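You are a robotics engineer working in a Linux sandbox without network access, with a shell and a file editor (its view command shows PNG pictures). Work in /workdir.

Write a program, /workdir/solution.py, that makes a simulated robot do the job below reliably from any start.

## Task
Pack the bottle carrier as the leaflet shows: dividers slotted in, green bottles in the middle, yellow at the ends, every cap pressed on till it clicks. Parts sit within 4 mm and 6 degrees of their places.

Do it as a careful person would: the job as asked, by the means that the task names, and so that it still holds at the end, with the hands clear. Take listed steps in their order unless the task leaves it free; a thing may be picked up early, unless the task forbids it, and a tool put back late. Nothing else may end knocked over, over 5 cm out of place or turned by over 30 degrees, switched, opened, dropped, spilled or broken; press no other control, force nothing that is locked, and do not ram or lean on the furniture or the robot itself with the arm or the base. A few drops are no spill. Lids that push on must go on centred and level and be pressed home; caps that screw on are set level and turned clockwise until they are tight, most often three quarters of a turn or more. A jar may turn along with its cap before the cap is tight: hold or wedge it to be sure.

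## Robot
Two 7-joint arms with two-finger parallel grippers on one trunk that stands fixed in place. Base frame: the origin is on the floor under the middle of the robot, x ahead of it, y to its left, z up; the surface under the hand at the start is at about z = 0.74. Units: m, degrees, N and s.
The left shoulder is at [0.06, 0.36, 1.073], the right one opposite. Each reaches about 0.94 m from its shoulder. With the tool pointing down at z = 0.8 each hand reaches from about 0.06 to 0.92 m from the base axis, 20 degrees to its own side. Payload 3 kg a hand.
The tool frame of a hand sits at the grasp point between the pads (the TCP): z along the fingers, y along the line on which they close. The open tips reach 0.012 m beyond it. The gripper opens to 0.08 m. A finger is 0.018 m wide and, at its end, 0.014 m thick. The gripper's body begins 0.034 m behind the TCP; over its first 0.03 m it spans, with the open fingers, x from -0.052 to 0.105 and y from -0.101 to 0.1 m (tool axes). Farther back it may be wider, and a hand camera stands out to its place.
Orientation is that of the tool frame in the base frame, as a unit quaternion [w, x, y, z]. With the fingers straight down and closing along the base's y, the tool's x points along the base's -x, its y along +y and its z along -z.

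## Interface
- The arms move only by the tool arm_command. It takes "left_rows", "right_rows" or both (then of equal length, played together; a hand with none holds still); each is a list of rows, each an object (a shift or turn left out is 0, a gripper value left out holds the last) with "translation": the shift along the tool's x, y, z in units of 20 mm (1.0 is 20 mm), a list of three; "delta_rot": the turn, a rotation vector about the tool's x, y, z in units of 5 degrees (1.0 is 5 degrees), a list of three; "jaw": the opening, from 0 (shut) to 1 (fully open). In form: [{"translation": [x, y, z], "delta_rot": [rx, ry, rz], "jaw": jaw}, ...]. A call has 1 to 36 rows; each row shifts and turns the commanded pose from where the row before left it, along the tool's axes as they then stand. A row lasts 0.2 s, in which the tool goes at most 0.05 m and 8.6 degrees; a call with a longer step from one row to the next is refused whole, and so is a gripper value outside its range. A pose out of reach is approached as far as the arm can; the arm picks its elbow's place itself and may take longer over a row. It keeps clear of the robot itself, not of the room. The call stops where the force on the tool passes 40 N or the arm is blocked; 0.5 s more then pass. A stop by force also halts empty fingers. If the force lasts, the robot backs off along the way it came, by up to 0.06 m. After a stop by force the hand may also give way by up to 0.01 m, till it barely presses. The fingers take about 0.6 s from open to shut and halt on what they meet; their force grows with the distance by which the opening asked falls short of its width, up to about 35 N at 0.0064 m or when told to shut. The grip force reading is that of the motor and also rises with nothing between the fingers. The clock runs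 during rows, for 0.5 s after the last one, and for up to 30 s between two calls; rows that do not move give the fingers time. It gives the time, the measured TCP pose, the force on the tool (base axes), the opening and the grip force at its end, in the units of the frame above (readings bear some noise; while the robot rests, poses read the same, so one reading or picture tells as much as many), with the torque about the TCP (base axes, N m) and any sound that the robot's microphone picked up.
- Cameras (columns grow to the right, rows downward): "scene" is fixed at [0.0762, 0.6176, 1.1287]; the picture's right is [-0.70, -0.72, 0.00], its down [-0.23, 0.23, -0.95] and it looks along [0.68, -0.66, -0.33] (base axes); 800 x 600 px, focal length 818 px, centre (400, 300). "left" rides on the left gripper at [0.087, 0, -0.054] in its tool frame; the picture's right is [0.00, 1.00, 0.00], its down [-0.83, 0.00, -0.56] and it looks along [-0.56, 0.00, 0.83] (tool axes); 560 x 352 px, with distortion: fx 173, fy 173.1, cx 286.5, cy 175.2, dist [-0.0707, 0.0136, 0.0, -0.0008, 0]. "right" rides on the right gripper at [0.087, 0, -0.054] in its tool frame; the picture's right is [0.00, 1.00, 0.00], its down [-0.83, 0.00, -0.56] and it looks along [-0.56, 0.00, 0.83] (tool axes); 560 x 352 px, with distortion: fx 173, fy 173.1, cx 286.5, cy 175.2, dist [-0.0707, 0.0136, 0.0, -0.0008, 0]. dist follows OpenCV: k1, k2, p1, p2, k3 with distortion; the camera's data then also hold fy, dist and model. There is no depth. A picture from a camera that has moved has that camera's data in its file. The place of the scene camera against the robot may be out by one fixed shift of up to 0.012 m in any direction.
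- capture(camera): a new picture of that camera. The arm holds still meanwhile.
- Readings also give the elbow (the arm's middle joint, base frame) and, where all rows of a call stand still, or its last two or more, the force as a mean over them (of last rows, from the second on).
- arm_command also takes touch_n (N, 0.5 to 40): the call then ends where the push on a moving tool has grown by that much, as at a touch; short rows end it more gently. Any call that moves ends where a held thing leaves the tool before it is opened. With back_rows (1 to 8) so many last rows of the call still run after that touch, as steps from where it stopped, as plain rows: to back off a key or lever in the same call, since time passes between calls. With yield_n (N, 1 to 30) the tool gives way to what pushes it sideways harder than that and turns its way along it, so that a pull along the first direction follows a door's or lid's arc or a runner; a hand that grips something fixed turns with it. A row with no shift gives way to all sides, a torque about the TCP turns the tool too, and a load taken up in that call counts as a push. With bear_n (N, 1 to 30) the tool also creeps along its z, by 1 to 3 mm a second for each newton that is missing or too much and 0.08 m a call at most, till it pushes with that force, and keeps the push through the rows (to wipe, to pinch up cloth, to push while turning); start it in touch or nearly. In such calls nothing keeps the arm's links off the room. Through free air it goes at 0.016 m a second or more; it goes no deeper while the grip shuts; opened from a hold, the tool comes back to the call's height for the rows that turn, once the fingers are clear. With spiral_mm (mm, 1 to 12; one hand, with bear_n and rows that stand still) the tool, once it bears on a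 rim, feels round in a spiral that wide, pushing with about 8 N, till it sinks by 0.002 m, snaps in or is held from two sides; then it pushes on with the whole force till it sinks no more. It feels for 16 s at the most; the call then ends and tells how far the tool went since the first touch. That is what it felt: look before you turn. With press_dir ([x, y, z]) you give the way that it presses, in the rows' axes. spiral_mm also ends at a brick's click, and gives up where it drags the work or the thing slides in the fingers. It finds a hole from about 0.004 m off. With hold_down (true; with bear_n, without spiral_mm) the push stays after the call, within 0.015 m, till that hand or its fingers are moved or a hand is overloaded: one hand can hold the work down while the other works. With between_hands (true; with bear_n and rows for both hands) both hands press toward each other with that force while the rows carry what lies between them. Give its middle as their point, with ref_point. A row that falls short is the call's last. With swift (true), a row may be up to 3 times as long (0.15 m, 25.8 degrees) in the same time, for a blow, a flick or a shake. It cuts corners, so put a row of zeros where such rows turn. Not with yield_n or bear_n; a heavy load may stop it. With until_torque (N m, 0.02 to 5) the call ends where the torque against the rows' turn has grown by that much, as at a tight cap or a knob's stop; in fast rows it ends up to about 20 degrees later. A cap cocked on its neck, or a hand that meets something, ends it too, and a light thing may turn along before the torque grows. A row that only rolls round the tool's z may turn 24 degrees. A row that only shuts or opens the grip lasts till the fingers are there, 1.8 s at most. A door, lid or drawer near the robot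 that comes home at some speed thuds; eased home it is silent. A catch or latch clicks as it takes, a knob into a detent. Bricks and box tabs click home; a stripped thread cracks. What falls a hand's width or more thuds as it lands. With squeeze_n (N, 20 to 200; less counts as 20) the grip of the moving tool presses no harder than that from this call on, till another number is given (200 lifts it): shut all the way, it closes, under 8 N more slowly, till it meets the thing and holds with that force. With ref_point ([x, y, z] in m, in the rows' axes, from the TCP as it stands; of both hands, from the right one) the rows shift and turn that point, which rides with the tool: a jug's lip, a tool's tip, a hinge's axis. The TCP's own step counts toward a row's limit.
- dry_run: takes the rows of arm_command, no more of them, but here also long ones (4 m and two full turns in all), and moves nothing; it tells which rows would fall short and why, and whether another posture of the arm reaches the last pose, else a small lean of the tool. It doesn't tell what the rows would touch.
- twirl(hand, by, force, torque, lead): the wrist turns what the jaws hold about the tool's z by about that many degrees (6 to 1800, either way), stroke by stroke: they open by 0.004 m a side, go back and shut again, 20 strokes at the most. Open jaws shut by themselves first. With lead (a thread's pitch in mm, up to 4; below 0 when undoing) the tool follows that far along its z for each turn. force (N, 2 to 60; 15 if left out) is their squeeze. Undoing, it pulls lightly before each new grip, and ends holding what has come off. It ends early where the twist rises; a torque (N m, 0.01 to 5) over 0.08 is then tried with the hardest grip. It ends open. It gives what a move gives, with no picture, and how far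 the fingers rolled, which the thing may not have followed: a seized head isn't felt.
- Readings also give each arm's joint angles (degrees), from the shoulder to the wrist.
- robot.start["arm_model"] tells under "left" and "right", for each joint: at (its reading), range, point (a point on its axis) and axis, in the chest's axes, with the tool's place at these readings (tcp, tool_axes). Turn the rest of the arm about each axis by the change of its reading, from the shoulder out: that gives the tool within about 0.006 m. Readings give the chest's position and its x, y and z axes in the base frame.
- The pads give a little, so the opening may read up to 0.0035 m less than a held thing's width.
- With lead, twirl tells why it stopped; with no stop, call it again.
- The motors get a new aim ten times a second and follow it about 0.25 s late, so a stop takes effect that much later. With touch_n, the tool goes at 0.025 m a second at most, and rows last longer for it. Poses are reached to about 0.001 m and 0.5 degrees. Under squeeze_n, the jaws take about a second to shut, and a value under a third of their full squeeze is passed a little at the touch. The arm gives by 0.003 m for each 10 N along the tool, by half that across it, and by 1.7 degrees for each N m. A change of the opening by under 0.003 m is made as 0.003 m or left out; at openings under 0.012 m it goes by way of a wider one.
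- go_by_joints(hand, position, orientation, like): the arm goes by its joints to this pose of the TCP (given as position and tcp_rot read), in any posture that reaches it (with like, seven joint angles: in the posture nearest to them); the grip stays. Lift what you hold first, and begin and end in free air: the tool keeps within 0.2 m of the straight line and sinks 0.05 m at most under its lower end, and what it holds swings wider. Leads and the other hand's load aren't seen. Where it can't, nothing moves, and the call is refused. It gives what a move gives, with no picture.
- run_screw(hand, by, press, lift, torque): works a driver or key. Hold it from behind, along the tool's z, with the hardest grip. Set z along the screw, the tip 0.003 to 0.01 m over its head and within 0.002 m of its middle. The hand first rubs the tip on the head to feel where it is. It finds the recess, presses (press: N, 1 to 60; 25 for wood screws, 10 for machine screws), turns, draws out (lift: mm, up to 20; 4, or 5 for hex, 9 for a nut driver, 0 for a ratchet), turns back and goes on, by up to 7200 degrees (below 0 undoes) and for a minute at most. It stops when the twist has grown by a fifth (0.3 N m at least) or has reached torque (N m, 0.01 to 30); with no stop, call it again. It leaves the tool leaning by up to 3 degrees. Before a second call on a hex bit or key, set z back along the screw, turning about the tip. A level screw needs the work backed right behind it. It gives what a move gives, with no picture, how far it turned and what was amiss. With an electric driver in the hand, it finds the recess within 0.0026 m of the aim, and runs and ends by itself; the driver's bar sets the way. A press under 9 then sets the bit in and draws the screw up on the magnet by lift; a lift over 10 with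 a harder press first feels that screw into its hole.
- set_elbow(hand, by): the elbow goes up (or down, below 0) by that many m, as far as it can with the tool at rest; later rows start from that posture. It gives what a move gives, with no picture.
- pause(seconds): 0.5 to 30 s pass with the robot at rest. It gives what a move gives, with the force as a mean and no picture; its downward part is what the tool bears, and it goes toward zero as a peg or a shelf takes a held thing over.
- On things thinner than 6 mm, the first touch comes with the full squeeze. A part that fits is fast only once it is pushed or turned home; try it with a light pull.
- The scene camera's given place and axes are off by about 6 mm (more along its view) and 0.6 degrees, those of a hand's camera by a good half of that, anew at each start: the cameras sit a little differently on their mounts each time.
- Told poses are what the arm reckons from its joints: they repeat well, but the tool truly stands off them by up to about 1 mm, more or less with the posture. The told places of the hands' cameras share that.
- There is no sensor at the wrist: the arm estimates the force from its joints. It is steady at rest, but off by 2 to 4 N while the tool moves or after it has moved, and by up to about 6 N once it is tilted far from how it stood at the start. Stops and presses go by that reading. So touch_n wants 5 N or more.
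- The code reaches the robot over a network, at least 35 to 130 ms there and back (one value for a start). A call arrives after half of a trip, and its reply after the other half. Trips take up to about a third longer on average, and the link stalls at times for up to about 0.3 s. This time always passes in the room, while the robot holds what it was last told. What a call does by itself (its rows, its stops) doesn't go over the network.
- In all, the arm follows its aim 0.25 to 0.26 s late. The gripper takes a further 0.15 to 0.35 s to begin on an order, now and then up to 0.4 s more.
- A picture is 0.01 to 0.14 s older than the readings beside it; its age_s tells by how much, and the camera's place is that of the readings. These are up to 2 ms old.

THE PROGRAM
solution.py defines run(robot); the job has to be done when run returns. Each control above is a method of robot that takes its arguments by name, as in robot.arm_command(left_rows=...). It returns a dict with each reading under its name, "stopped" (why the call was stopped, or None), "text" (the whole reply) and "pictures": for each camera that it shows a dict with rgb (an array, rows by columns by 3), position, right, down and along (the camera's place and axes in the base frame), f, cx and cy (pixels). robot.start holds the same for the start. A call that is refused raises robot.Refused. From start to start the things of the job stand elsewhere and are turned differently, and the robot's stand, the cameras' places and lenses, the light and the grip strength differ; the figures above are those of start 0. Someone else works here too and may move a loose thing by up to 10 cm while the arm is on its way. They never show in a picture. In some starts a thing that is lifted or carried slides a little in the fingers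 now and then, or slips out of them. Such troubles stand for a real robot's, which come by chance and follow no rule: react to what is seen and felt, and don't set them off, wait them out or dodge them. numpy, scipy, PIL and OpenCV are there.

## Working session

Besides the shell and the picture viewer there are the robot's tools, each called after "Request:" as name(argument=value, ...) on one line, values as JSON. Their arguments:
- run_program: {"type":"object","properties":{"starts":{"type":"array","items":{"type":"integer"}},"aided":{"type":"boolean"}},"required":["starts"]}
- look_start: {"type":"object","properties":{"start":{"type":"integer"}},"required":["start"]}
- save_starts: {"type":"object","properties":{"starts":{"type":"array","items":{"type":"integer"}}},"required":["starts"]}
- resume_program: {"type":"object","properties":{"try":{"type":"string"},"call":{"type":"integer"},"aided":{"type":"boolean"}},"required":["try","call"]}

Start 0 reads:
t: 0.0
left_position: [0.5536, 0.1977, 1.0687]
left_tcp_rot: [0.001, 0.001, 1.0, 0.0]
left_ft_force: [-0.2, 0.0, -0.1]
left_torque: [0.01, -0.03, 0.01]
left_gripper_width: 0.08
left_gripper_force: 0.0
left_joint angles: [12.6, -4.6, 5.5, 124.3, 0.5, 60.2, 17.7]
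left_elbow: [0.1132, 0.3401, 1.395]
right_position: [0.5099, -0.237, 1.0906]
right_tcp_rot: [0.0, 0.0, 1.0, 0.0]
right_ft_force: [-0.5, -0.4, -0.4]
right_torque: [0.04, -0.09, -0.04]
right_gripper_width: 0.08
right_gripper_force: 0.1
right_joint angles: [8.5, -14.9, 6.4, 132.0, 1.8, 62.8, 13.8]
right_elbow: [0.057, -0.351, 1.3988]
chest position: [-0.0, 0.0001, 1.073]
chest axes: [[1.0, 0.0, 0.0], [0.0, 1.0, 0.0], [0.0, 0.0, 1.0]]
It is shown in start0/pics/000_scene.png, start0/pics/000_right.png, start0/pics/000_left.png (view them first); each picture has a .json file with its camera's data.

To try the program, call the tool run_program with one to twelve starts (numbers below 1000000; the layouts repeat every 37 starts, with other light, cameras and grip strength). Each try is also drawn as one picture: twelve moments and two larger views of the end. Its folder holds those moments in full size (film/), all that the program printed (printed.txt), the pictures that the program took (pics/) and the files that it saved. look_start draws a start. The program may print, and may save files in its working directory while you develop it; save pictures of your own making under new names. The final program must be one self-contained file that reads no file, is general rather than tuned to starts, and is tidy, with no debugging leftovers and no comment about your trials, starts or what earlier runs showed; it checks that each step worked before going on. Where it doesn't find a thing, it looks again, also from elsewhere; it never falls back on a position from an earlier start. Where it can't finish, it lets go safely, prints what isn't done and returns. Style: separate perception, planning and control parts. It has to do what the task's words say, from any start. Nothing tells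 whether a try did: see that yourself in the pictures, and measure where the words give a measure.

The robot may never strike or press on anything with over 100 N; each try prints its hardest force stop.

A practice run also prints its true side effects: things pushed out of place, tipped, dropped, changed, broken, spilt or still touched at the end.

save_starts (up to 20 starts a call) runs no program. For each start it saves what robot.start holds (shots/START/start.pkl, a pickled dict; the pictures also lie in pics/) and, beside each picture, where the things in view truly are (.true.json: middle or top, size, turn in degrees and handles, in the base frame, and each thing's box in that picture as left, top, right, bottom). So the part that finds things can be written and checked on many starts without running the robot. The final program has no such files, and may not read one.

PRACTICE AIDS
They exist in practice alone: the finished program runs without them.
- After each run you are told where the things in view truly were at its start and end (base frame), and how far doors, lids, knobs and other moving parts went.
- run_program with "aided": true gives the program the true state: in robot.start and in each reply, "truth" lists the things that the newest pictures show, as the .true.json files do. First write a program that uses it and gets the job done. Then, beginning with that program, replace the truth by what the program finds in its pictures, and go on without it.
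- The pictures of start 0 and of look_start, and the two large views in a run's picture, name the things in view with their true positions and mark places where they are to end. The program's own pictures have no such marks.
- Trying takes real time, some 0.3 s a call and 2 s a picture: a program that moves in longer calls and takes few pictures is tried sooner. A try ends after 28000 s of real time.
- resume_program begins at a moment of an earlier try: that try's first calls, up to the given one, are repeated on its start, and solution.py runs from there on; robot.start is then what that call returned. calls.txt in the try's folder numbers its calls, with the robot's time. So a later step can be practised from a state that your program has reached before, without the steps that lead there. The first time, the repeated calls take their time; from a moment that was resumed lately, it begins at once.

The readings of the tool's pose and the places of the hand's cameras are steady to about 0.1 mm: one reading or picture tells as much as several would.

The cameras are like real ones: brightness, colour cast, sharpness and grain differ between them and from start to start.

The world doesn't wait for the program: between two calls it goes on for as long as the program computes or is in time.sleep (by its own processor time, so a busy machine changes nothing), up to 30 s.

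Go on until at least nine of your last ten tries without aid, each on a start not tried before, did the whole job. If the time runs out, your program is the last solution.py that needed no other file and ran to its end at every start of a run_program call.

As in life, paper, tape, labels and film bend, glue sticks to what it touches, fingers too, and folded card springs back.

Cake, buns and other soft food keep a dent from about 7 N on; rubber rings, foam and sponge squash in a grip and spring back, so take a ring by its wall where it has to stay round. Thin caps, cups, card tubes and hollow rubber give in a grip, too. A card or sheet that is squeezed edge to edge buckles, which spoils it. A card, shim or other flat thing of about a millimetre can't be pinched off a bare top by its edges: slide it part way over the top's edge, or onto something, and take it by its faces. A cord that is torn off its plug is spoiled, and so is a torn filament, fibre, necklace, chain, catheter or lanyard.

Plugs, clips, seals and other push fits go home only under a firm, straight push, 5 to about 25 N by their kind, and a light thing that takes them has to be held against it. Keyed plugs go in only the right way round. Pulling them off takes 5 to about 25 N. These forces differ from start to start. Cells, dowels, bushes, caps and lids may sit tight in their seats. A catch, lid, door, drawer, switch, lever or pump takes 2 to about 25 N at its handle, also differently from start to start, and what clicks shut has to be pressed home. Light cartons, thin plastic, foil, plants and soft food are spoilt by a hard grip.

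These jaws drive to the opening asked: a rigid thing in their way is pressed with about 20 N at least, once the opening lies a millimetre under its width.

```bash
cd /workdir; ls -laR . | head -50; cat start0/pics/*.json; nproc; free -g
```

```text
.:
total 16
drwxr-xr-x  4 agent agent 4096 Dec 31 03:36 .
drwxr-xr-x 22 root  root  4096 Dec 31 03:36 ..
drwxr-xr-x  2 agent agent 4096 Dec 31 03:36 pics
drwxr-xr-x  3 agent agent 4096 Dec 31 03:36 start0

./pics:
total 8
drwxr-xr-x 2 agent agent 4096 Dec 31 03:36 .
drwxr-xr-x 4 agent agent 4096 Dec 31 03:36 ..

./start0:
total 12
drwxr-xr-x 3 agent agent 4096 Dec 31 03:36 .
drwxr-xr-x 4 agent agent 4096 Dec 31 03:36 ..
drwxr-xr-x 2 agent agent 4096 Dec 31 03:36 pics

./start0/pics:
total 1224
drwxr-xr-x 2 agent agent   4096 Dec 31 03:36 .
drwxr-xr-x 3 agent agent   4096 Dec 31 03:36 ..
-rw-r--r-- 1 agent agent    273 Jan  1  1970 000_left.json
-rw-r--r-- 1 agent agent 297205 Jan  1  1970 000_left.png
-rw-r--r-- 1 agent agent    273 Jan  1  1970 000_right.json
-rw-r--r-- 1 agent agent 241346 Jan  1  1970 000_right.png
-rw-r--r-- 1 agent agent    198 Jan  1  1970 000_scene.json
-rw-r--r-- 1 agent agent 691595 Jan  1  1970 000_scene.png
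{"position": [0.4669, 0.1987, 1.1223], "right": [0.0013, 1.0, -0.0014], "down": [0.8272, -0.0003, 0.5619], "along": [0.5619, -0.0019, -0.8272], "f": 173.0, "cx": 286.5, "cy": 175.2, "fy": 173.1, "dist": [-0.0707, 0.0136, 0.0, -0.0008, 0], "model": "radial", "age_s": 0.049}{"position": [0.4232, -0.238, 1.1438], "right": [-0.0001, 1.0, -0.0006], "down": [0.8275, 0.0003, 0.5613], "along": [0.5613, -0.0004, -0.8275], "f": 173.0, "cx": 286.5, "cy": 175.2, "fy": 173.1, "dist": [-0.0707, 0.0136, 0.0, -0.0008, 0], "model": "radial", "age_s": 0.043}{"position": [0.0762, 0.6176, 1.1287], "right": [-0.699, -0.7151, 0.0], "down": [-0.2338, 0.2285, -0.9451], "along": [0.6759, -0.6606, -0.3269], "f": 817.8, "cx": 400.0, "cy": 300.0, "age_s": 0.033}2
               total        used        free      shared  buff/cache   available
Mem:               3           0           3           0           0           3
Swap:              0           0           0
```

View /workdir/start0/pics/000_scene.png

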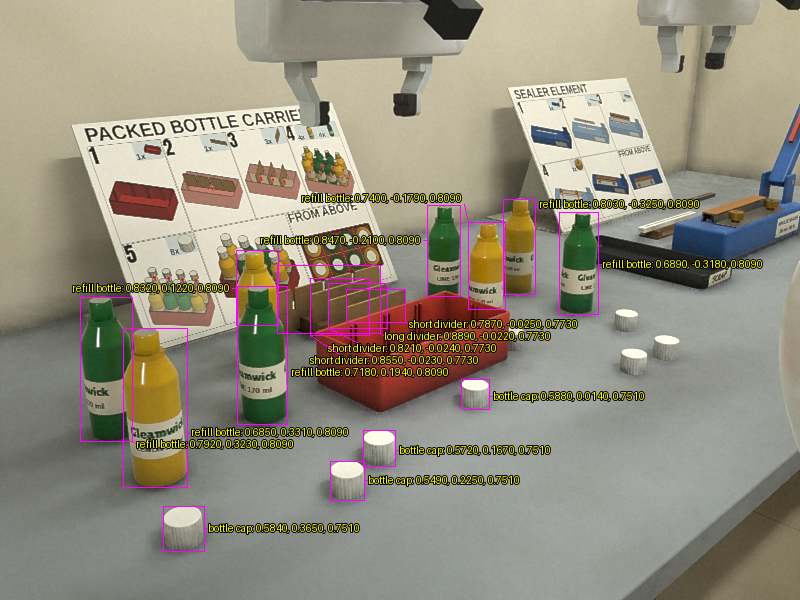

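View /workdir/start0/pics/000_right.png

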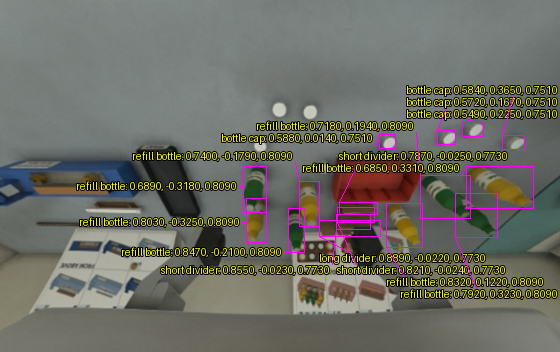

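View /workdir/start0/pics/000_left.png

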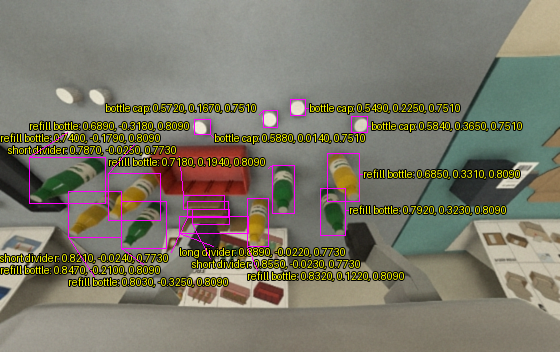

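Request:
save_starts(starts=[0,1,2,3,4,5,6,7,8,9,10,11,12,13,14,15,16,17,18,19])

```text
shots/0: start.pkl, pics/000_scene.true.json, pics/000_right.true.json, pics/000_left.true.json
shots/1: start.pkl, pics/000_scene.true.json, pics/000_right.true.json, pics/000_left.true.json
shots/2: start.pkl, pics/000_scene.true.json, pics/000_right.true.json, pics/000_left.true.json
shots/3: start.pkl, pics/000_scene.true.json, pics/000_right.true.json, pics/000_left.true.json
shots/4: start.pkl, pics/000_scene.true.json, pics/000_right.true.json, pics/000_left.true.json
shots/5: start.pkl, pics/000_scene.true.json, pics/000_right.true.json, pics/000_left.true.json
shots/6: start.pkl, pics/000_scene.true.json, pics/000_right.true.json, pics/000_left.true.json
shots/7: start.pkl, pics/000_scene.true.json, pics/000_right.true.json, pics/000_left.true.json
shots/8: start.pkl, pics/000_scene.true.json, pics/000_right.true.json, pics/000_left.true.json
shots/9: start.pkl, pics/000_scene.true.json, pics/000_right.true.json, pics/000_left.true.json
shots/10: start.pkl, pics/000_scene.true.json, pics/000_right.true.json, pics/000_left.true.json
shots/11: start.pkl, pics/000_scene.true.json, pics/000_right.true.json, pics/000_left.true.json
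shots/12: start.pkl, pics/000_scene.true.json, pics/000_right.true.json, pics/000_left.true.json
shots/13: start.pkl, pics/000_scene.true.json, pics/000_right.true.json, pics/000_left.true.json
shots/14: start.pkl, pics/000_scene.true.json, pics/000_right.true.json, pics/000_left.true.json
shots/15: start.pkl, pics/000_scene.true.json, pics/000_right.true.json, pics/000_left.true.json
shots/16: start.pkl, pics/000_scene.true.json, pics/000_right.true.json, pics/000_left.true.json
shots/17: start.pkl, pics/000_scene.true.json, pics/000_right.true.json, pics/000_left.true.json
shots/18: start.pkl, pics/000_scene.true.json, pics/000_right.true.json, pics/000_left.true.json
shots/19: start.pkl, pics/000_scene.true.json, pics/000_right.true.json, pics/000_left.true.json
```

Request:
look_start(start=1)

```text
t: 0.0
left_position: [0.5794, 0.187, 1.0583]
left_tcp_rot: [0.0, 0.0, 1.0, 0.0]
left_ft_force: [0.1, 0.1, 0.0]
left_torque: [-0.01, 0.01, 0.0]
left_gripper_width: 0.0801
left_gripper_force: 0.0
left_joint angles: [13.1, 0.7, 5.4, 119.6, -0.1, 59.7, 18.4]
left_elbow: [0.1422, 0.3329, 1.3879]
right_position: [0.5995, -0.3136, 1.0641]
right_tcp_rot: [0.0, 0.0, 1.0, 0.0]
right_ft_force: [0.0, 0.0, 0.0]
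right_torque: [0.0, 0.0, 0.0]
right_gripper_width: 0.0801
right_gripper_force: 0.1
right_joint angles: [3.6, -0.7, 1.3, 120.4, 0.0, 60.3, 4.9]
right_elbow: [0.1389, -0.353, 1.3898]
chest position: [-0.0002, -0.0002, 1.0729]
chest axes: [[1.0, 0.0, 0.0], [0.0, 1.0, 0.0], [0.0, 0.0, 1.0]]
pictures: runs/002_start1/pics/000_scene.png, runs/002_start1/pics/000_right.png, runs/002_start1/pics/000_left.png
```

```bash
cd /workdir; ls -R shots/0 runs; cat shots/0/pics/000_scene.true.json; echo; cat shots/0/pics/000_right.true.json; echo; python3 -c "
import pickle
d=pickle.load(open('shots/0/start.pkl','rb'))
for k,v in d.items():
    if k=='pictures':
        for c,p in v.items(): print(c,{a:(b if a!='rgb' else b.shape) for a,b in p.items()})
    else: print(k,repr(v))
"; python3 -V; pip list 2>/dev/null
```

```text
runs:
002_start1

runs/002_start1:
pics

runs/002_start1/pics:
000_left.json
000_left.png
000_right.json
000_right.png
000_scene.json
000_scene.png

shots/0:
pics
start.pkl

shots/0/pics:
000_left.json
000_left.png
000_left.true.json
000_right.json
000_right.png
000_right.true.json
000_scene.json
000_scene.png
000_scene.true.json
{"time_s": 0.0, "things": [{"name": "long divider", "centre": [0.889, -0.022, 0.773], "size": [0.204, 0.003, 0.056], "yaw": -88.0, "tilt": 0, "foot_top_z": [0.745, 0.801], "box": [277, 265, 380, 333]}, {"name": "short divider", "centre": [0.787, -0.025, 0.773], "size": [0.1, 0.003, 0.056], "yaw": -88.0, "tilt": 0, "foot_top_z": [0.745, 0.801], "box": [346, 289, 405, 322]}, {"name": "short divider", "centre": [0.821, -0.024, 0.773], "size": [0.1, 0.003, 0.056], "yaw": -88.0, "tilt": 0, "foot_top_z": [0.745, 0.801], "box": [328, 283, 387, 328]}, {"name": "short divider", "centre": [0.855, -0.023, 0.773], "size": [0.1, 0.003, 0.056], "yaw":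 -88.0, "tilt": 0, "foot_top_z": [0.745, 0.801], "box": [310, 278, 369, 335]}, {"name": "refill bottle", "centre": [0.718, 0.194, 0.809], "size": [0.046, 0.046, 0.139], "yaw": -72.0, "tilt": 0, "foot_top_z": [0.74, 0.879], "box": [237, 286, 287, 424]}, {"name": "refill bottle", "centre": [0.832, 0.122, 0.809], "size": [0.046, 0.046, 0.139], "yaw": -29.0, "tilt": 0, "foot_top_z": [0.74, 0.879], "box": [236, 250, 278, 325]}, {"name": "refill bottle", "centre": [0.685, 0.331, 0.809], "size": [0.046, 0.046, 0.139], "yaw": -15.0, "tilt": 0, "foot_top_z": [0.74, 0.879], "box": [123, 328, 187, 487]}, {"name": "refill bottle", "centre": [0.792, 0.323, 0.809], "size": [0.046, 0.046, 0.139], "yaw": 78.0, "tilt": 0, "foot_top_z": [0.74, 0.879], "box": [80, 297, 132, 441]}, {"name": "refill bottle", "centre": [0.74, -0.179, 0.809], "size": [0.046, 0.046, 0.139], "yaw": 96.0, "tilt": 0, "foot_top_z": [0.74, 0.879], "box": [468, 222, 505, 309]}, {"name": "refill bottle", "centre": [0.847, -0.21, 0.809], "size": [0.046, 0.046, 0.139], "yaw": 169.0, "tilt": 0, "foot_top_z": [0.74, 0.879], "box": [427, 205, 460, 296]}, {"name": "refill bottle", "centre": [0.689, -0.318, 0.809], "size": [0.046, 0.046, 0.139], "yaw": -164.0, "tilt": 0, "foot_top_z": [0.74, 0.879], "box": [559, 212, 598, 314]}, {"name": "refill bottle", "centre": [0.803, -0.325, 0.809], "size": [0.046, 0.046, 0.139], "yaw": -103.0, "tilt": 0, "foot_top_z": [0.74, 0.879], "box": [503, 199, 535, 294]}, {"name": "bottle cap", "centre": [0.588, 0.014, 0.751], "size": [0.029, 0.029, 0.022], "yaw": 177.0, "tilt": 0, "foot_top_z": [0.74, 0.762], "box": [461, 379, 489, 409]}, {"name": "bottle cap", "centre": [0.549, 0.225, 0.751], "size": [0.029, 0.029, 0.022], "yaw": 131.0, "tilt": 0, "foot_top_z": [0.74, 0.762], "box": [330, 461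, 364, 500]}, {"name": "bottle cap", "centre": [0.572, 0.167, 0.751], "size": [0.029, 0.029, 0.022], "yaw": -39.0, "tilt": 0, "foot_top_z": [0.74, 0.762], "box": [363, 430, 395, 466]}, {"name": "bottle cap", "centre": [0.584, 0.365, 0.751], "size": [0.029, 0.029, 0.022], "yaw": -23.0, "tilt": 0, "foot_top_z": [0.74, 0.762], "box": [163, 506, 204, 551]}]}
{"time_s": 0.0, "things": [{"name": "long divider", "centre": [0.889, -0.022, 0.773], "size": [0.204, 0.003, 0.056], "yaw": -88.0, "tilt": 0, "foot_top_z": [0.745, 0.801], "box": [319, 220, 380, 236]}, {"name": "short divider", "centre": [0.787, -0.025, 0.773], "size": [0.1, 0.003, 0.056], "yaw": -88.0, "tilt": 0, "foot_top_z": [0.745, 0.801], "box": [339, 202, 377, 214]}, {"name": "short divider", "centre": [0.821, -0.024, 0.773], "size": [0.1, 0.003, 0.056], "yaw": -88.0, "tilt": 0, "foot_top_z": [0.745, 0.801], "box": [337, 207, 374, 222]}, {"name": "short divider", "centre": [0.855, -0.023, 0.773], "size": [0.1, 0.003, 0.056], "yaw": -88.0, "tilt": 0, "foot_top_z": [0.745, 0.801], "box": [336, 214, 370, 229]}, {"name": "refill bottle", "centre": [0.718, 0.194, 0.809], "size": [0.046, 0.046, 0.139], "yaw": -72.0, "tilt": 0, "foot_top_z": [0.74, 0.879], "box": [420, 175, 470, 218]}, {"name": "refill bottle", "centre": [0.832, 0.122, 0.809], "size": [0.046, 0.046, 0.139], "yaw": -29.0, "tilt": 0, "foot_top_z": [0.74, 0.879], "box": [386, 203, 422, 247]}, {"name": "refill bottle", "centre": [0.685, 0.331, 0.809], "size": [0.046, 0.046, 0.139], "yaw": -15.0, "tilt": 0, "foot_top_z": [0.74, 0.879], "box": [466, 166, 533, 208]}, {"name": "refill bottle", "centre": [0.792, 0.323, 0.809], "size": [0.046, 0.046, 0.139], "yaw": 78.0, "tilt": 0, "foot_top_z": [0.74, 0.879], "box": [455, 193, 497, 237]}, {"name": "refill bottle",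 "centre": [0.74, -0.179, 0.809], "size": [0.046, 0.046, 0.139], "yaw": 96.0, "tilt": 0, "foot_top_z": [0.74, 0.879], "box": [299, 181, 319, 226]}, {"name": "refill bottle", "centre": [0.847, -0.21, 0.809], "size": [0.046, 0.046, 0.139], "yaw": 169.0, "tilt": 0, "foot_top_z": [0.74, 0.879], "box": [288, 208, 304, 252]}, {"name": "refill bottle", "centre": [0.689, -0.318, 0.809], "size": [0.046, 0.046, 0.139], "yaw": -164.0, "tilt": 0, "foot_top_z": [0.74, 0.879], "box": [243, 166, 266, 212]}, {"name": "refill bottle", "centre": [0.803, -0.325, 0.809], "size": [0.046, 0.046, 0.139], "yaw": -103.0, "tilt": 0, "foot_top_z": [0.74, 0.879], "box": [246, 198, 266, 242]}, {"name": "bottle cap", "centre": [0.588, 0.014, 0.751], "size": [0.029, 0.029, 0.022], "yaw": 177.0, "tilt": 0, "foot_top_z": [0.74, 0.762], "box": [379, 134, 395, 148]}, {"name": "bottle cap", "centre": [0.549, 0.225, 0.751], "size": [0.029, 0.029, 0.022], "yaw": 131.0, "tilt": 0, "foot_top_z": [0.74, 0.762], "box": [462, 121, 483, 136]}, {"name": "bottle cap", "centre": [0.572, 0.167, 0.751], "size": [0.029, 0.029, 0.022], "yaw": -39.0, "tilt": 0, "foot_top_z": [0.74, 0.762], "box": [437, 130, 455, 144]}, {"name": "bottle cap", "centre": [0.584, 0.365, 0.751], "size": [0.029, 0.029, 0.022], "yaw": -23.0, "tilt": 0, "foot_top_z": [0.74, 0.762], "box": [502, 135, 524, 149]}]}
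stopped None
text 't: 0.0\nleft_position: [0.5536, 0.1977, 1.0687]\nleft_tcp_rot: [0.001, 0.001, 1.0, 0.0]\nleft_ft_force: [-0.2, 0.0, -0.1]\nleft_torque: [0.01, -0.03, 0.01]\nleft_gripper_width: 0.08\nleft_gripper_force: 0.0\nleft_joint angles: [12.6, -4.6, 5.5, 124.3, 0.5, 60.2, 17.7]\nleft_elbow: [0.1132, 0.3401, 1.395]\nright_position: [0.5099, -0.237, 1.0906]\nright_tcp_rot: [0.0, 0.0, 1.0, 0.0]\nright_ft_force: [-0.5, -0.4, -0.4]\nright_torque: [0.04, -0.09, -0.04]\nright_gripper_width: 0.08\nright_gripper_force: 0.1\nright_joint angles: [8.5, -14.9, 6.4, 132.0, 1.8, 62.8, 13.8]\nright_elbow: [0.057, -0.351, 1.3988]\nchest position: [-0.0, 0.0001, 1.073]\nchest axes: [[1.0, 0.0, 0.0], [0.0, 1.0, 0.0], [0.0, 0.0, 1.0]]'
t 0.0
left_position [0.5536, 0.1977, 1.0687]
left_tcp_rot [0.001, 0.001, 1.0, 0.0]
left_ft_force [-0.2, 0.0, -0.1]
left_torque [0.01, -0.03, 0.01]
left_gripper_width 0.08
left_gripper_force 0.0
left_joint angles [12.6, -4.6, 5.5, 124.3, 0.5, 60.2, 17.7]
left_elbow [0.1132, 0.3401, 1.395]
right_position [0.5099, -0.237, 1.0906]
right_tcp_rot [0.0, 0.0, 1.0, 0.0]
right_ft_force [-0.5, -0.4, -0.4]
right_torque [0.04, -0.09, -0.04]
right_gripper_width 0.08
right_gripper_force 0.1
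right_joint angles [8.5, -14.9, 6.4, 132.0, 1.8, 62.8, 13.8]
right_elbow [0.057, -0.351, 1.3988]
chest position [-0.0, 0.0001, 1.073]
chest axes [[1.0, 0.0, 0.0], [0.0, 1.0, 0.0], [0.0, 0.0, 1.0]]
scene {'position': array([0.0762, 0.6176, 1.1287]), 'right': array([-0.699 , -0.7151,  0.    ]), 'down': array([-0.2338,  0.2285, -0.9451]), 'along': array([ 0.6759, -0.6606, -0.3269]), 'f': 817.8, 'cx': 400.0, 'cy': 300.0, 'age_s': 0.033, 'rgb': (600, 800, 3)}
right {'position': array([ 0.4232, -0.238 ,  1.1438]), 'right': array([-1.e-04,  1.e+00, -6.e-04]), 'down': array([8.275e-01, 3.000e-04, 5.613e-01]), 'along': array([ 5.613e-01, -4.000e-04, -8.275e-01]), 'f': 173.0, 'cx': 286.5, 'cy': 175.2, 'fy': 173.1, 'dist': array([-0.0707,  0.0136,  0.    , -0.0008,  0.    ]), 'model': 'radial', 'age_s': 0.043, 'rgb': (352, 560, 3)}
left {'position': array([0.4669, 0.1987, 1.1223]), 'right': array([ 0.0013,  1.    , -0.0014]), 'down': array([ 8.272e-01, -3.000e-04,  5.619e-01]), 'along': array([ 0.5619, -0.0019, -0.8272]), 'f': 173.0, 'cx': 286.5, 'cy': 175.2, 'fy': 173.1, 'dist': array([-0.0707,  0.0136,  0.    , -0.0008,  0.    ]), 'model': 'radial', 'age_s': 0.049, 'rgb': (352, 560, 3)}
arm_model {'left': {'at': [12.59, -4.59, 5.49, 124.3, 0.52, 60.21, 17.74], 'range': [[-164.0, 164.0], [-99.0, 99.0], [-164.0, 164.0], [6.0, 174.0], [-164.0, 164.0], [-33.0, 179.0], [-209.0, 119.0]], 'point': [[0.06, 0.36, 0.0], [0.06, 0.36, 0.0], [0.0353, 0.3655, 0.315], [0.1135, 0.34, 0.3216], [0.4697, 0.2247, 0.2028], [0.4697, 0.2247, 0.2028], [0.5535, 0.1978, 0.0958]], 'axis': [[0.0, 0.0, -1.0], [0.218, 0.9759, 0.0], [0.0781, -0.0175, -0.9968], [0.3101, 0.9507, 0.0077], [-0.8267, 0.2657, 0.4959], [0.3059, 0.9521, -0.0002], [-0.0009, 0.0005, 1.0]], 'slides': [False, False, False, False, False, False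, False], 'tcp': [0.5536, 0.1977, -0.0042], 'tool_axes': [[-1.0, 0.0012, -0.0009], [0.0012, 1.0, -0.0005], [0.0009, -0.0005, -1.0]]}, 'right': {'at': [8.52, -14.9, 6.38, 131.97, 1.84, 62.85, 13.83], 'range': [[-164.0, 164.0], [-99.0, 99.0], [-164.0, 164.0], [6.0, 174.0], [-164.0, 164.0], [-33.0, 179.0], [-209.0, 119.0]], 'point': [[0.06, -0.36, 0.0], [0.06, -0.36, 0.0], [-0.0204, -0.372, 0.3054], [0.0566, -0.3512, 0.3265], [0.4243, -0.2579, 0.2246], [0.4243, -0.2579, 0.2246], [0.5098, -0.2368, 0.1177]], 'axis': [[0.0, 0.0, 1.0], [-0.1481, 0.989, 0.0], [-0.2543, -0.0381, 0.9664], [-0.2534, 0.9669, -0.0286], [0.864, 0.213, -0.4562], [-0.2393, 0.9709, 0.0], [0.0001, 0.0, -1.0]], 'slides': [False, False, False, False, False, False, False], 'tcp': [0.5098, -0.2368, 0.0177], 'tool_axes': [[-1.0, -0.0003, -0.0001], [-0.0003, 1.0, 0.0], [0.0001, 0.0, -1.0]]}}
Python 3.13.15
```

View /workdir/runs/002_start1/pics/000_scene.png

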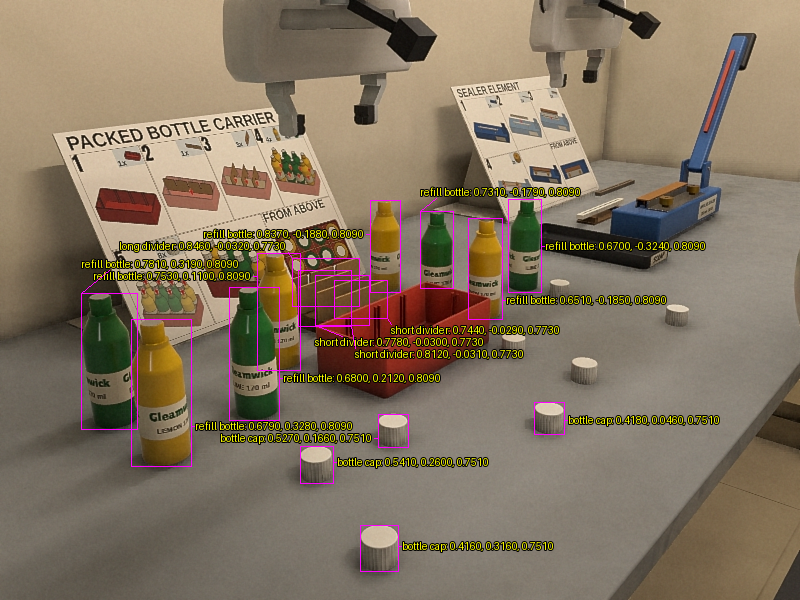

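```bash
cd /workdir; mkdir -p tmp; cat > tools.py <<'E'
import cv2, numpy as np, pickle, json, glob
def crop(src, box, scale, out):
    im=cv2.imread(src); x0,y0,x1,y1=box
    cv2.imwrite(out, cv2.resize(im[y0:y1,x0:x1],None,fx=scale,fy=scale,interpolation=cv2.INTER_CUBIC))
def sheet(files,out,cols,scale=1):
    ims=[cv2.imread(f) if isinstance(f,str) else f for f in files]
    ims=[cv2.resize(i,None,fx=scale,fy=scale,interpolation=cv2.INTER_AREA if scale<1 else cv2.INTER_CUBIC) for i in ims]
    h=max(i.shape[0] for i in ims); w=max(i.shape[1] for i in ims)
    rows=(len(ims)+cols-1)//cols
    S=np.zeros((rows*h,cols*w,3),np.uint8)
    for k,i in enumerate(ims):
        S[k//cols*h:k//cols*h+i.shape[0],k%cols*w:k%cols*w+i.shape[1]]=i
    cv2.imwrite(out,S)
E
python3 -c "
from tools import *
crop('shots/0/pics/000_scene.png',(60,90,530,440),3,'tmp/a.png')
sheet([f'shots/{i}/pics/000_scene.png' for i in range(2,14)],'tmp/b.png',3,0.65)
"
python3 - <<'E'
import json,pickle
for s in range(20):
    t=json.load(open(f'/workdir/shots/{s}/pics/000_scene.true.json'))['things']
    d=pickle.load(open(f'/workdir/shots/{s}/start.pkl','rb'))
    print(s,d['left_position'],d['right_position'],d['pictures']['scene']['position'],d['pictures']['scene']['f'],d['pictures']['left']['f'])
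    print('   ',' '.join(f"{x['name'][:1]}{x['name'].split()[1][0]}({x['centre'][0]:.3f},{x['centre'][1]:.3f}{','+str(x['yaw']) if 'div' in x['name'] else ''})" for x in t), {(x['name'],tuple(x['size']),tuple(x['foot_top_z'])) for x in t} if s<4 else '')
E
```

```text
0 [0.5536, 0.1977, 1.0687] [0.5099, -0.237, 1.0906] [0.0762 0.6176 1.1287] 817.8 173.0
    ld(0.889,-0.022,-88.0) sd(0.787,-0.025,-88.0) sd(0.821,-0.024,-88.0) sd(0.855,-0.023,-88.0) rb(0.718,0.194) rb(0.832,0.122) rb(0.685,0.331) rb(0.792,0.323) rb(0.740,-0.179) rb(0.847,-0.210) rb(0.689,-0.318) rb(0.803,-0.325) bc(0.588,0.014) bc(0.549,0.225) bc(0.572,0.167) bc(0.584,0.365) {('long divider', (0.204, 0.003, 0.056), (0.745, 0.801)), ('refill bottle', (0.046, 0.046, 0.139), (0.74, 0.879)), ('short divider', (0.1, 0.003, 0.056), (0.745, 0.801)), ('bottle cap', (0.029, 0.029, 0.022), (0.74, 0.762))}
1 [0.5794, 0.187, 1.0583] [0.5995, -0.3136, 1.0641] [0.0851 0.7031 1.1356] 784.5 173.0
    ld(0.846,-0.032,-91.0) sd(0.744,-0.029,-91.0) sd(0.778,-0.030,-91.0) sd(0.812,-0.031,-91.0) rb(0.680,0.212) rb(0.753,0.110) rb(0.679,0.328) rb(0.781,0.319) rb(0.651,-0.185) rb(0.731,-0.179) rb(0.670,-0.324) rb(0.837,-0.188) bc(0.418,0.046) bc(0.527,0.166) bc(0.541,0.260) bc(0.416,0.316) {('long divider', (0.204, 0.003, 0.056), (0.745, 0.801)), ('refill bottle', (0.046, 0.046, 0.139), (0.74, 0.879)), ('short divider', (0.1, 0.003, 0.056), (0.745, 0.801)), ('bottle cap', (0.029, 0.029, 0.022), (0.74, 0.762))}
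2 [0.5906, 0.1918, 1.0253] [0.4664, -0.2654, 1.0022] [0.0483 0.8957 1.3737] 824.2 173.0
    ld(0.833,-0.024,-89.0) sd(0.731,-0.025,-89.0) sd(0.765,-0.025,-89.0) sd(0.799,-0.024,-89.0) rb(0.706,0.130) rb(0.807,0.139) rb(0.669,0.237) rb(0.823,0.228) rb(0.615,-0.226) rb(0.747,-0.244) rb(0.606,-0.351) rb(0.706,-0.401) bc(0.492,-0.005) bc(0.576,0.122) bc(0.640,0.148) bc(0.452,0.148) {('long divider', (0.204, 0.003, 0.056), (0.745, 0.801)), ('refill bottle', (0.046, 0.046, 0.139), (0.74, 0.879)), ('short divider', (0.1, 0.003, 0.056), (0.745, 0.801)), ('bottle cap', (0.029, 0.029, 0.022), (0.74, 0.762))}
3 [0.5939, 0.1924, 1.0303] [0.5774, -0.2272, 1.011] [0.3469 0.7543 1.0938] 819.9 173.0
    ld(0.846,0.001,-87.0) sd(0.744,-0.004,-87.0) sd(0.778,-0.002,-87.0) sd(0.812,0.000,-87.0) rb(0.774,0.119) rb(0.735,0.203) rb(0.645,0.324) rb(0.811,0.283) rb(0.628,-0.192) rb(0.824,-0.150) rb(0.655,-0.286) rb(0.815,-0.245) bc(0.660,0.192) bc(0.551,0.212) bc(0.442,0.247) bc(0.625,0.254) {('long divider', (0.204, 0.003, 0.056), (0.745, 0.801)), ('refill bottle', (0.046, 0.046, 0.139), (0.74, 0.879)), ('short divider', (0.1, 0.003, 0.056), (0.745, 0.801)), ('bottle cap', (0.029, 0.029, 0.022), (0.74, 0.762))}
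4 [0.5099, 0.2162, 1.0541] [0.6289, -0.2418, 1.0609] [ 0.4006 -0.8019  1.2484] 681.7 173.0
    ld(0.841,0.002,-66.0) sd(0.748,-0.039,-66.0) sd(0.779,-0.025,-66.0) sd(0.810,-0.012,-66.0) rb(0.609,0.191) rb(0.707,0.178) rb(0.656,0.322) rb(0.823,0.221) rb(0.634,-0.161) rb(0.723,-0.172) rb(0.667,-0.296) rb(0.843,-0.273) bc(0.467,0.072) bc(0.546,0.223) bc(0.491,0.256) bc(0.552,0.352) 
5 [0.5321, 0.2476, 1.0787] [0.6399, -0.2621, 1.0526] [ 0.2559 -0.7588  1.2185] 667.0 173.0
    ld(0.867,-0.001,-90.0) sd(0.765,-0.001,-90.0) sd(0.799,-0.001,-90.0) sd(0.833,-0.001,-90.0) rb(0.630,0.163) rb(0.797,0.118) rb(0.808,0.204) rb(0.752,0.295) rb(0.632,-0.157) rb(0.781,-0.137) rb(0.638,-0.328) rb(0.682,-0.248) bc(0.481,0.030) bc(0.529,0.106) bc(0.513,0.182) bc(0.562,0.396) 
6 [0.624, 0.2228, 1.0648] [0.5982, -0.1948, 1.0494] [ 0.4747 -0.83    1.1371] 760.1 173.0
    ld(0.835,0.010,-89.0) sd(0.733,0.008,-89.0) sd(0.767,0.008,-89.0) sd(0.801,0.009,-89.0) rb(0.753,0.110) rb(0.703,0.185) rb(0.692,0.310) rb(0.788,0.314) rb(0.659,-0.203) rb(0.836,-0.180) rb(0.758,-0.187) rb(0.782,-0.318) bc(0.492,0.132) bc(0.564,0.243) bc(0.565,0.149) bc(0.476,0.280) 
7 [0.5428, 0.25, 1.0483] [0.6216, -0.2444, 0.9963] [0.2421 0.7175 1.2172] 735.1 173.0
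    ld(0.850,-0.018,-99.0) sd(0.749,-0.002,-99.0) sd(0.783,-0.007,-99.0) sd(0.817,-0.012,-99.0) rb(0.634,0.200) rb(0.803,0.161) rb(0.687,0.275) rb(0.759,0.298) rb(0.740,-0.116) rb(0.650,-0.169) rb(0.643,-0.272) rb(0.817,-0.177) bc(0.472,0.116) bc(0.520,0.050) bc(0.401,0.202) bc(0.441,0.319) 
8 [0.5984, 0.2894, 1.0964] [0.5609, -0.2033, 1.0623] [ 0.127  -0.6882  1.1607] 719.3 173.0
    ld(0.853,-0.049,-77.0) sd(0.753,-0.072,-77.0) sd(0.786,-0.065,-77.0) sd(0.819,-0.057,-77.0) rb(0.757,0.106) rb(0.783,0.188) rb(0.614,0.316) rb(0.751,0.336) rb(0.666,-0.176) rb(0.765,-0.203) rb(0.647,-0.315) rb(0.812,-0.312) bc(0.539,0.004) bc(0.526,0.129) bc(0.561,0.239) bc(0.382,0.321) 
9 [0.4822, 0.2745, 1.0085] [0.5361, -0.2089, 1.0108] [ 0.2684 -0.751   1.072 ] 677.6 173.0
    ld(0.833,0.049,-91.0) sd(0.731,0.051,-91.0) sd(0.765,0.051,-91.0) sd(0.799,0.050,-91.0) rb(0.665,0.198) rb(0.764,0.191) rb(0.677,0.287) rb(0.874,0.266) rb(0.687,-0.213) rb(0.826,-0.166) rb(0.657,-0.284) rb(0.763,-0.289) bc(0.492,0.086) bc(0.520,0.156) bc(0.460,0.224) bc(0.655,0.368) 
10 [0.6581, 0.2092, 1.0298] [0.5604, -0.2432, 1.0616] [ 0.0585 -0.5773  1.2051] 731.8 173.0
    ld(0.833,0.003,-88.0) sd(0.731,-0.001,-88.0) sd(0.765,0.000,-88.0) sd(0.799,0.002,-88.0) rb(0.611,0.173) rb(0.724,0.204) rb(0.584,0.311) rb(0.804,0.317) rb(0.657,-0.194) rb(0.751,-0.103) rb(0.742,-0.204) rb(0.771,-0.289) bc(0.521,0.042) bc(0.481,0.227) bc(0.523,0.291) bc(0.400,0.292) 
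11 [0.5825, 0.3414, 1.0486] [0.5062, -0.0914, 1.0232] [0.0235 0.6964 1.2005] 817.5 173.0
    ld(0.839,0.095,-89.0) sd(0.737,0.093,-89.0) sd(0.771,0.094,-89.0) sd(0.805,0.094,-89.0) rb(0.667,0.305) rb(0.817,0.302) rb(0.643,0.398) rb(0.776,0.431) rb(0.784,-0.001) rb(0.681,-0.100) rb(0.683,-0.208) rb(0.819,-0.184) bc(0.474,0.151) bc(0.414,0.174) bc(0.562,0.267) bc(0.537,0.428) 
12 [0.6342, 0.2904, 1.084] [0.5827, -0.167, 1.0266] [0.0655 0.5693 1.175 ] 756.3 173.0
    ld(0.844,0.029,-92.0) sd(0.742,0.032,-92.0) sd(0.776,0.031,-92.0) sd(0.810,0.030,-92.0) rb(0.675,0.173) rb(0.777,0.152) rb(0.682,0.316) rb(0.821,0.239) rb(0.766,-0.104) rb(0.831,-0.186) rb(0.683,-0.258) rb(0.784,-0.272) bc(0.563,0.177) bc(0.435,0.212) bc(0.611,0.264) bc(0.528,0.295) 
13 [0.5409, 0.1218, 0.9988] [0.4826, -0.2567, 1.0004] [ 0.3071 -0.8534  1.1718] 668.2 173.0
    ld(0.855,-0.093,-91.0) sd(0.753,-0.091,-91.0) sd(0.787,-0.091,-91.0) sd(0.821,-0.092,-91.0) rb(0.761,0.064) rb(0.844,0.104) rb(0.641,0.120) rb(0.755,0.278) rb(0.655,-0.257) rb(0.794,-0.214) rb(0.677,-0.369) rb(0.839,-0.337) bc(0.475,0.083) bc(0.545,0.068) bc(0.470,0.207) bc(0.569,0.333) 
14 [0.608, 0.2271, 1.0997] [0.5908, -0.2793, 1.0894] [-0.0235 -0.6114  1.2611] 756.7 173.0
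    ld(0.843,-0.029,-103.0) sd(0.743,-0.006,-103.0) sd(0.776,-0.014,-103.0) sd(0.810,-0.022,-103.0) rb(0.668,0.144) rb(0.826,0.126) rb(0.653,0.242) rb(0.728,0.253) rb(0.665,-0.208) rb(0.762,-0.244) rb(0.688,-0.330) rb(0.806,-0.345) bc(0.460,0.084) bc(0.517,0.008) bc(0.541,0.216) bc(0.634,0.355) 
15 [0.498, 0.1803, 1.0153] [0.5971, -0.3053, 1.0268] [ 0.2814 -0.8784  1.1534] 781.4 173.0
    ld(0.846,-0.052,-89.0) sd(0.744,-0.054,-89.0) sd(0.778,-0.053,-89.0) sd(0.812,-0.053,-89.0) rb(0.566,0.099) rb(0.749,0.062) rb(0.652,0.141) rb(0.792,0.189) rb(0.633,-0.305) rb(0.815,-0.310) rb(0.666,-0.404) rb(0.710,-0.287) bc(0.641,0.074) bc(0.515,0.019) bc(0.395,0.094) bc(0.551,0.335) 
16 [0.4826, 0.3401, 1.0182] [0.6637, -0.1492, 1.0814] [ 0.2127 -0.6034  1.2212] 695.7 173.0
    ld(0.853,0.100,-90.0) sd(0.751,0.100,-90.0) sd(0.785,0.100,-90.0) sd(0.819,0.100,-90.0) rb(0.761,0.218) rb(0.683,0.269) rb(0.758,0.311) rb(0.694,0.400) rb(0.680,-0.066) rb(0.792,-0.031) rb(0.635,-0.138) rb(0.846,-0.186) bc(0.558,0.265) bc(0.635,0.330) bc(0.457,0.255) bc(0.628,0.456) 
17 [0.5484, 0.2951, 1.0918] [0.6212, -0.1734, 1.0536] [0.3634 0.7798 1.2228] 710.7 173.0
    ld(0.851,0.000,-86.0) sd(0.749,-0.006,-86.0) sd(0.783,-0.004,-86.0) sd(0.817,-0.002,-86.0) rb(0.675,0.214) rb(0.808,0.159) rb(0.668,0.317) rb(0.753,0.231) rb(0.776,-0.122) rb(0.829,-0.200) rb(0.701,-0.192) rb(0.855,-0.287) bc(0.602,0.202) bc(0.466,0.087) bc(0.533,0.235) bc(0.478,0.351) 
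18 [0.5384, 0.2464, 0.9966] [0.5612, -0.2319, 1.0345] [ 0.0878 -0.5785  1.1407] 728.4 173.0
    ld(0.896,0.055,-97.0) sd(0.795,0.067,-97.0) sd(0.828,0.063,-97.0) sd(0.862,0.059,-97.0) rb(0.690,0.210) rb(0.762,0.204) rb(0.844,0.206) rb(0.808,0.284) rb(0.651,-0.121) rb(0.813,-0.155) rb(0.727,-0.207) rb(0.841,-0.256) bc(0.588,0.143) bc(0.715,0.325) bc(0.498,0.312) bc(0.569,0.378) 
19 [0.6017, 0.2053, 1.0504] [0.4849, -0.2042, 1.0691] [0.151  0.6784 1.0851] 824.2 173.0
    ld(0.846,-0.015,-89.0) sd(0.744,-0.016,-89.0) sd(0.778,-0.016,-89.0) sd(0.812,-0.015,-89.0) rb(0.680,0.190) rb(0.786,0.112) rb(0.658,0.322) rb(0.800,0.235) rb(0.657,-0.193) rb(0.767,-0.131) rb(0.799,-0.211) rb(0.727,-0.302) bc(0.540,0.162) bc(0.604,0.180) bc(0.688,0.264) bc(0.622,0.237) 
```

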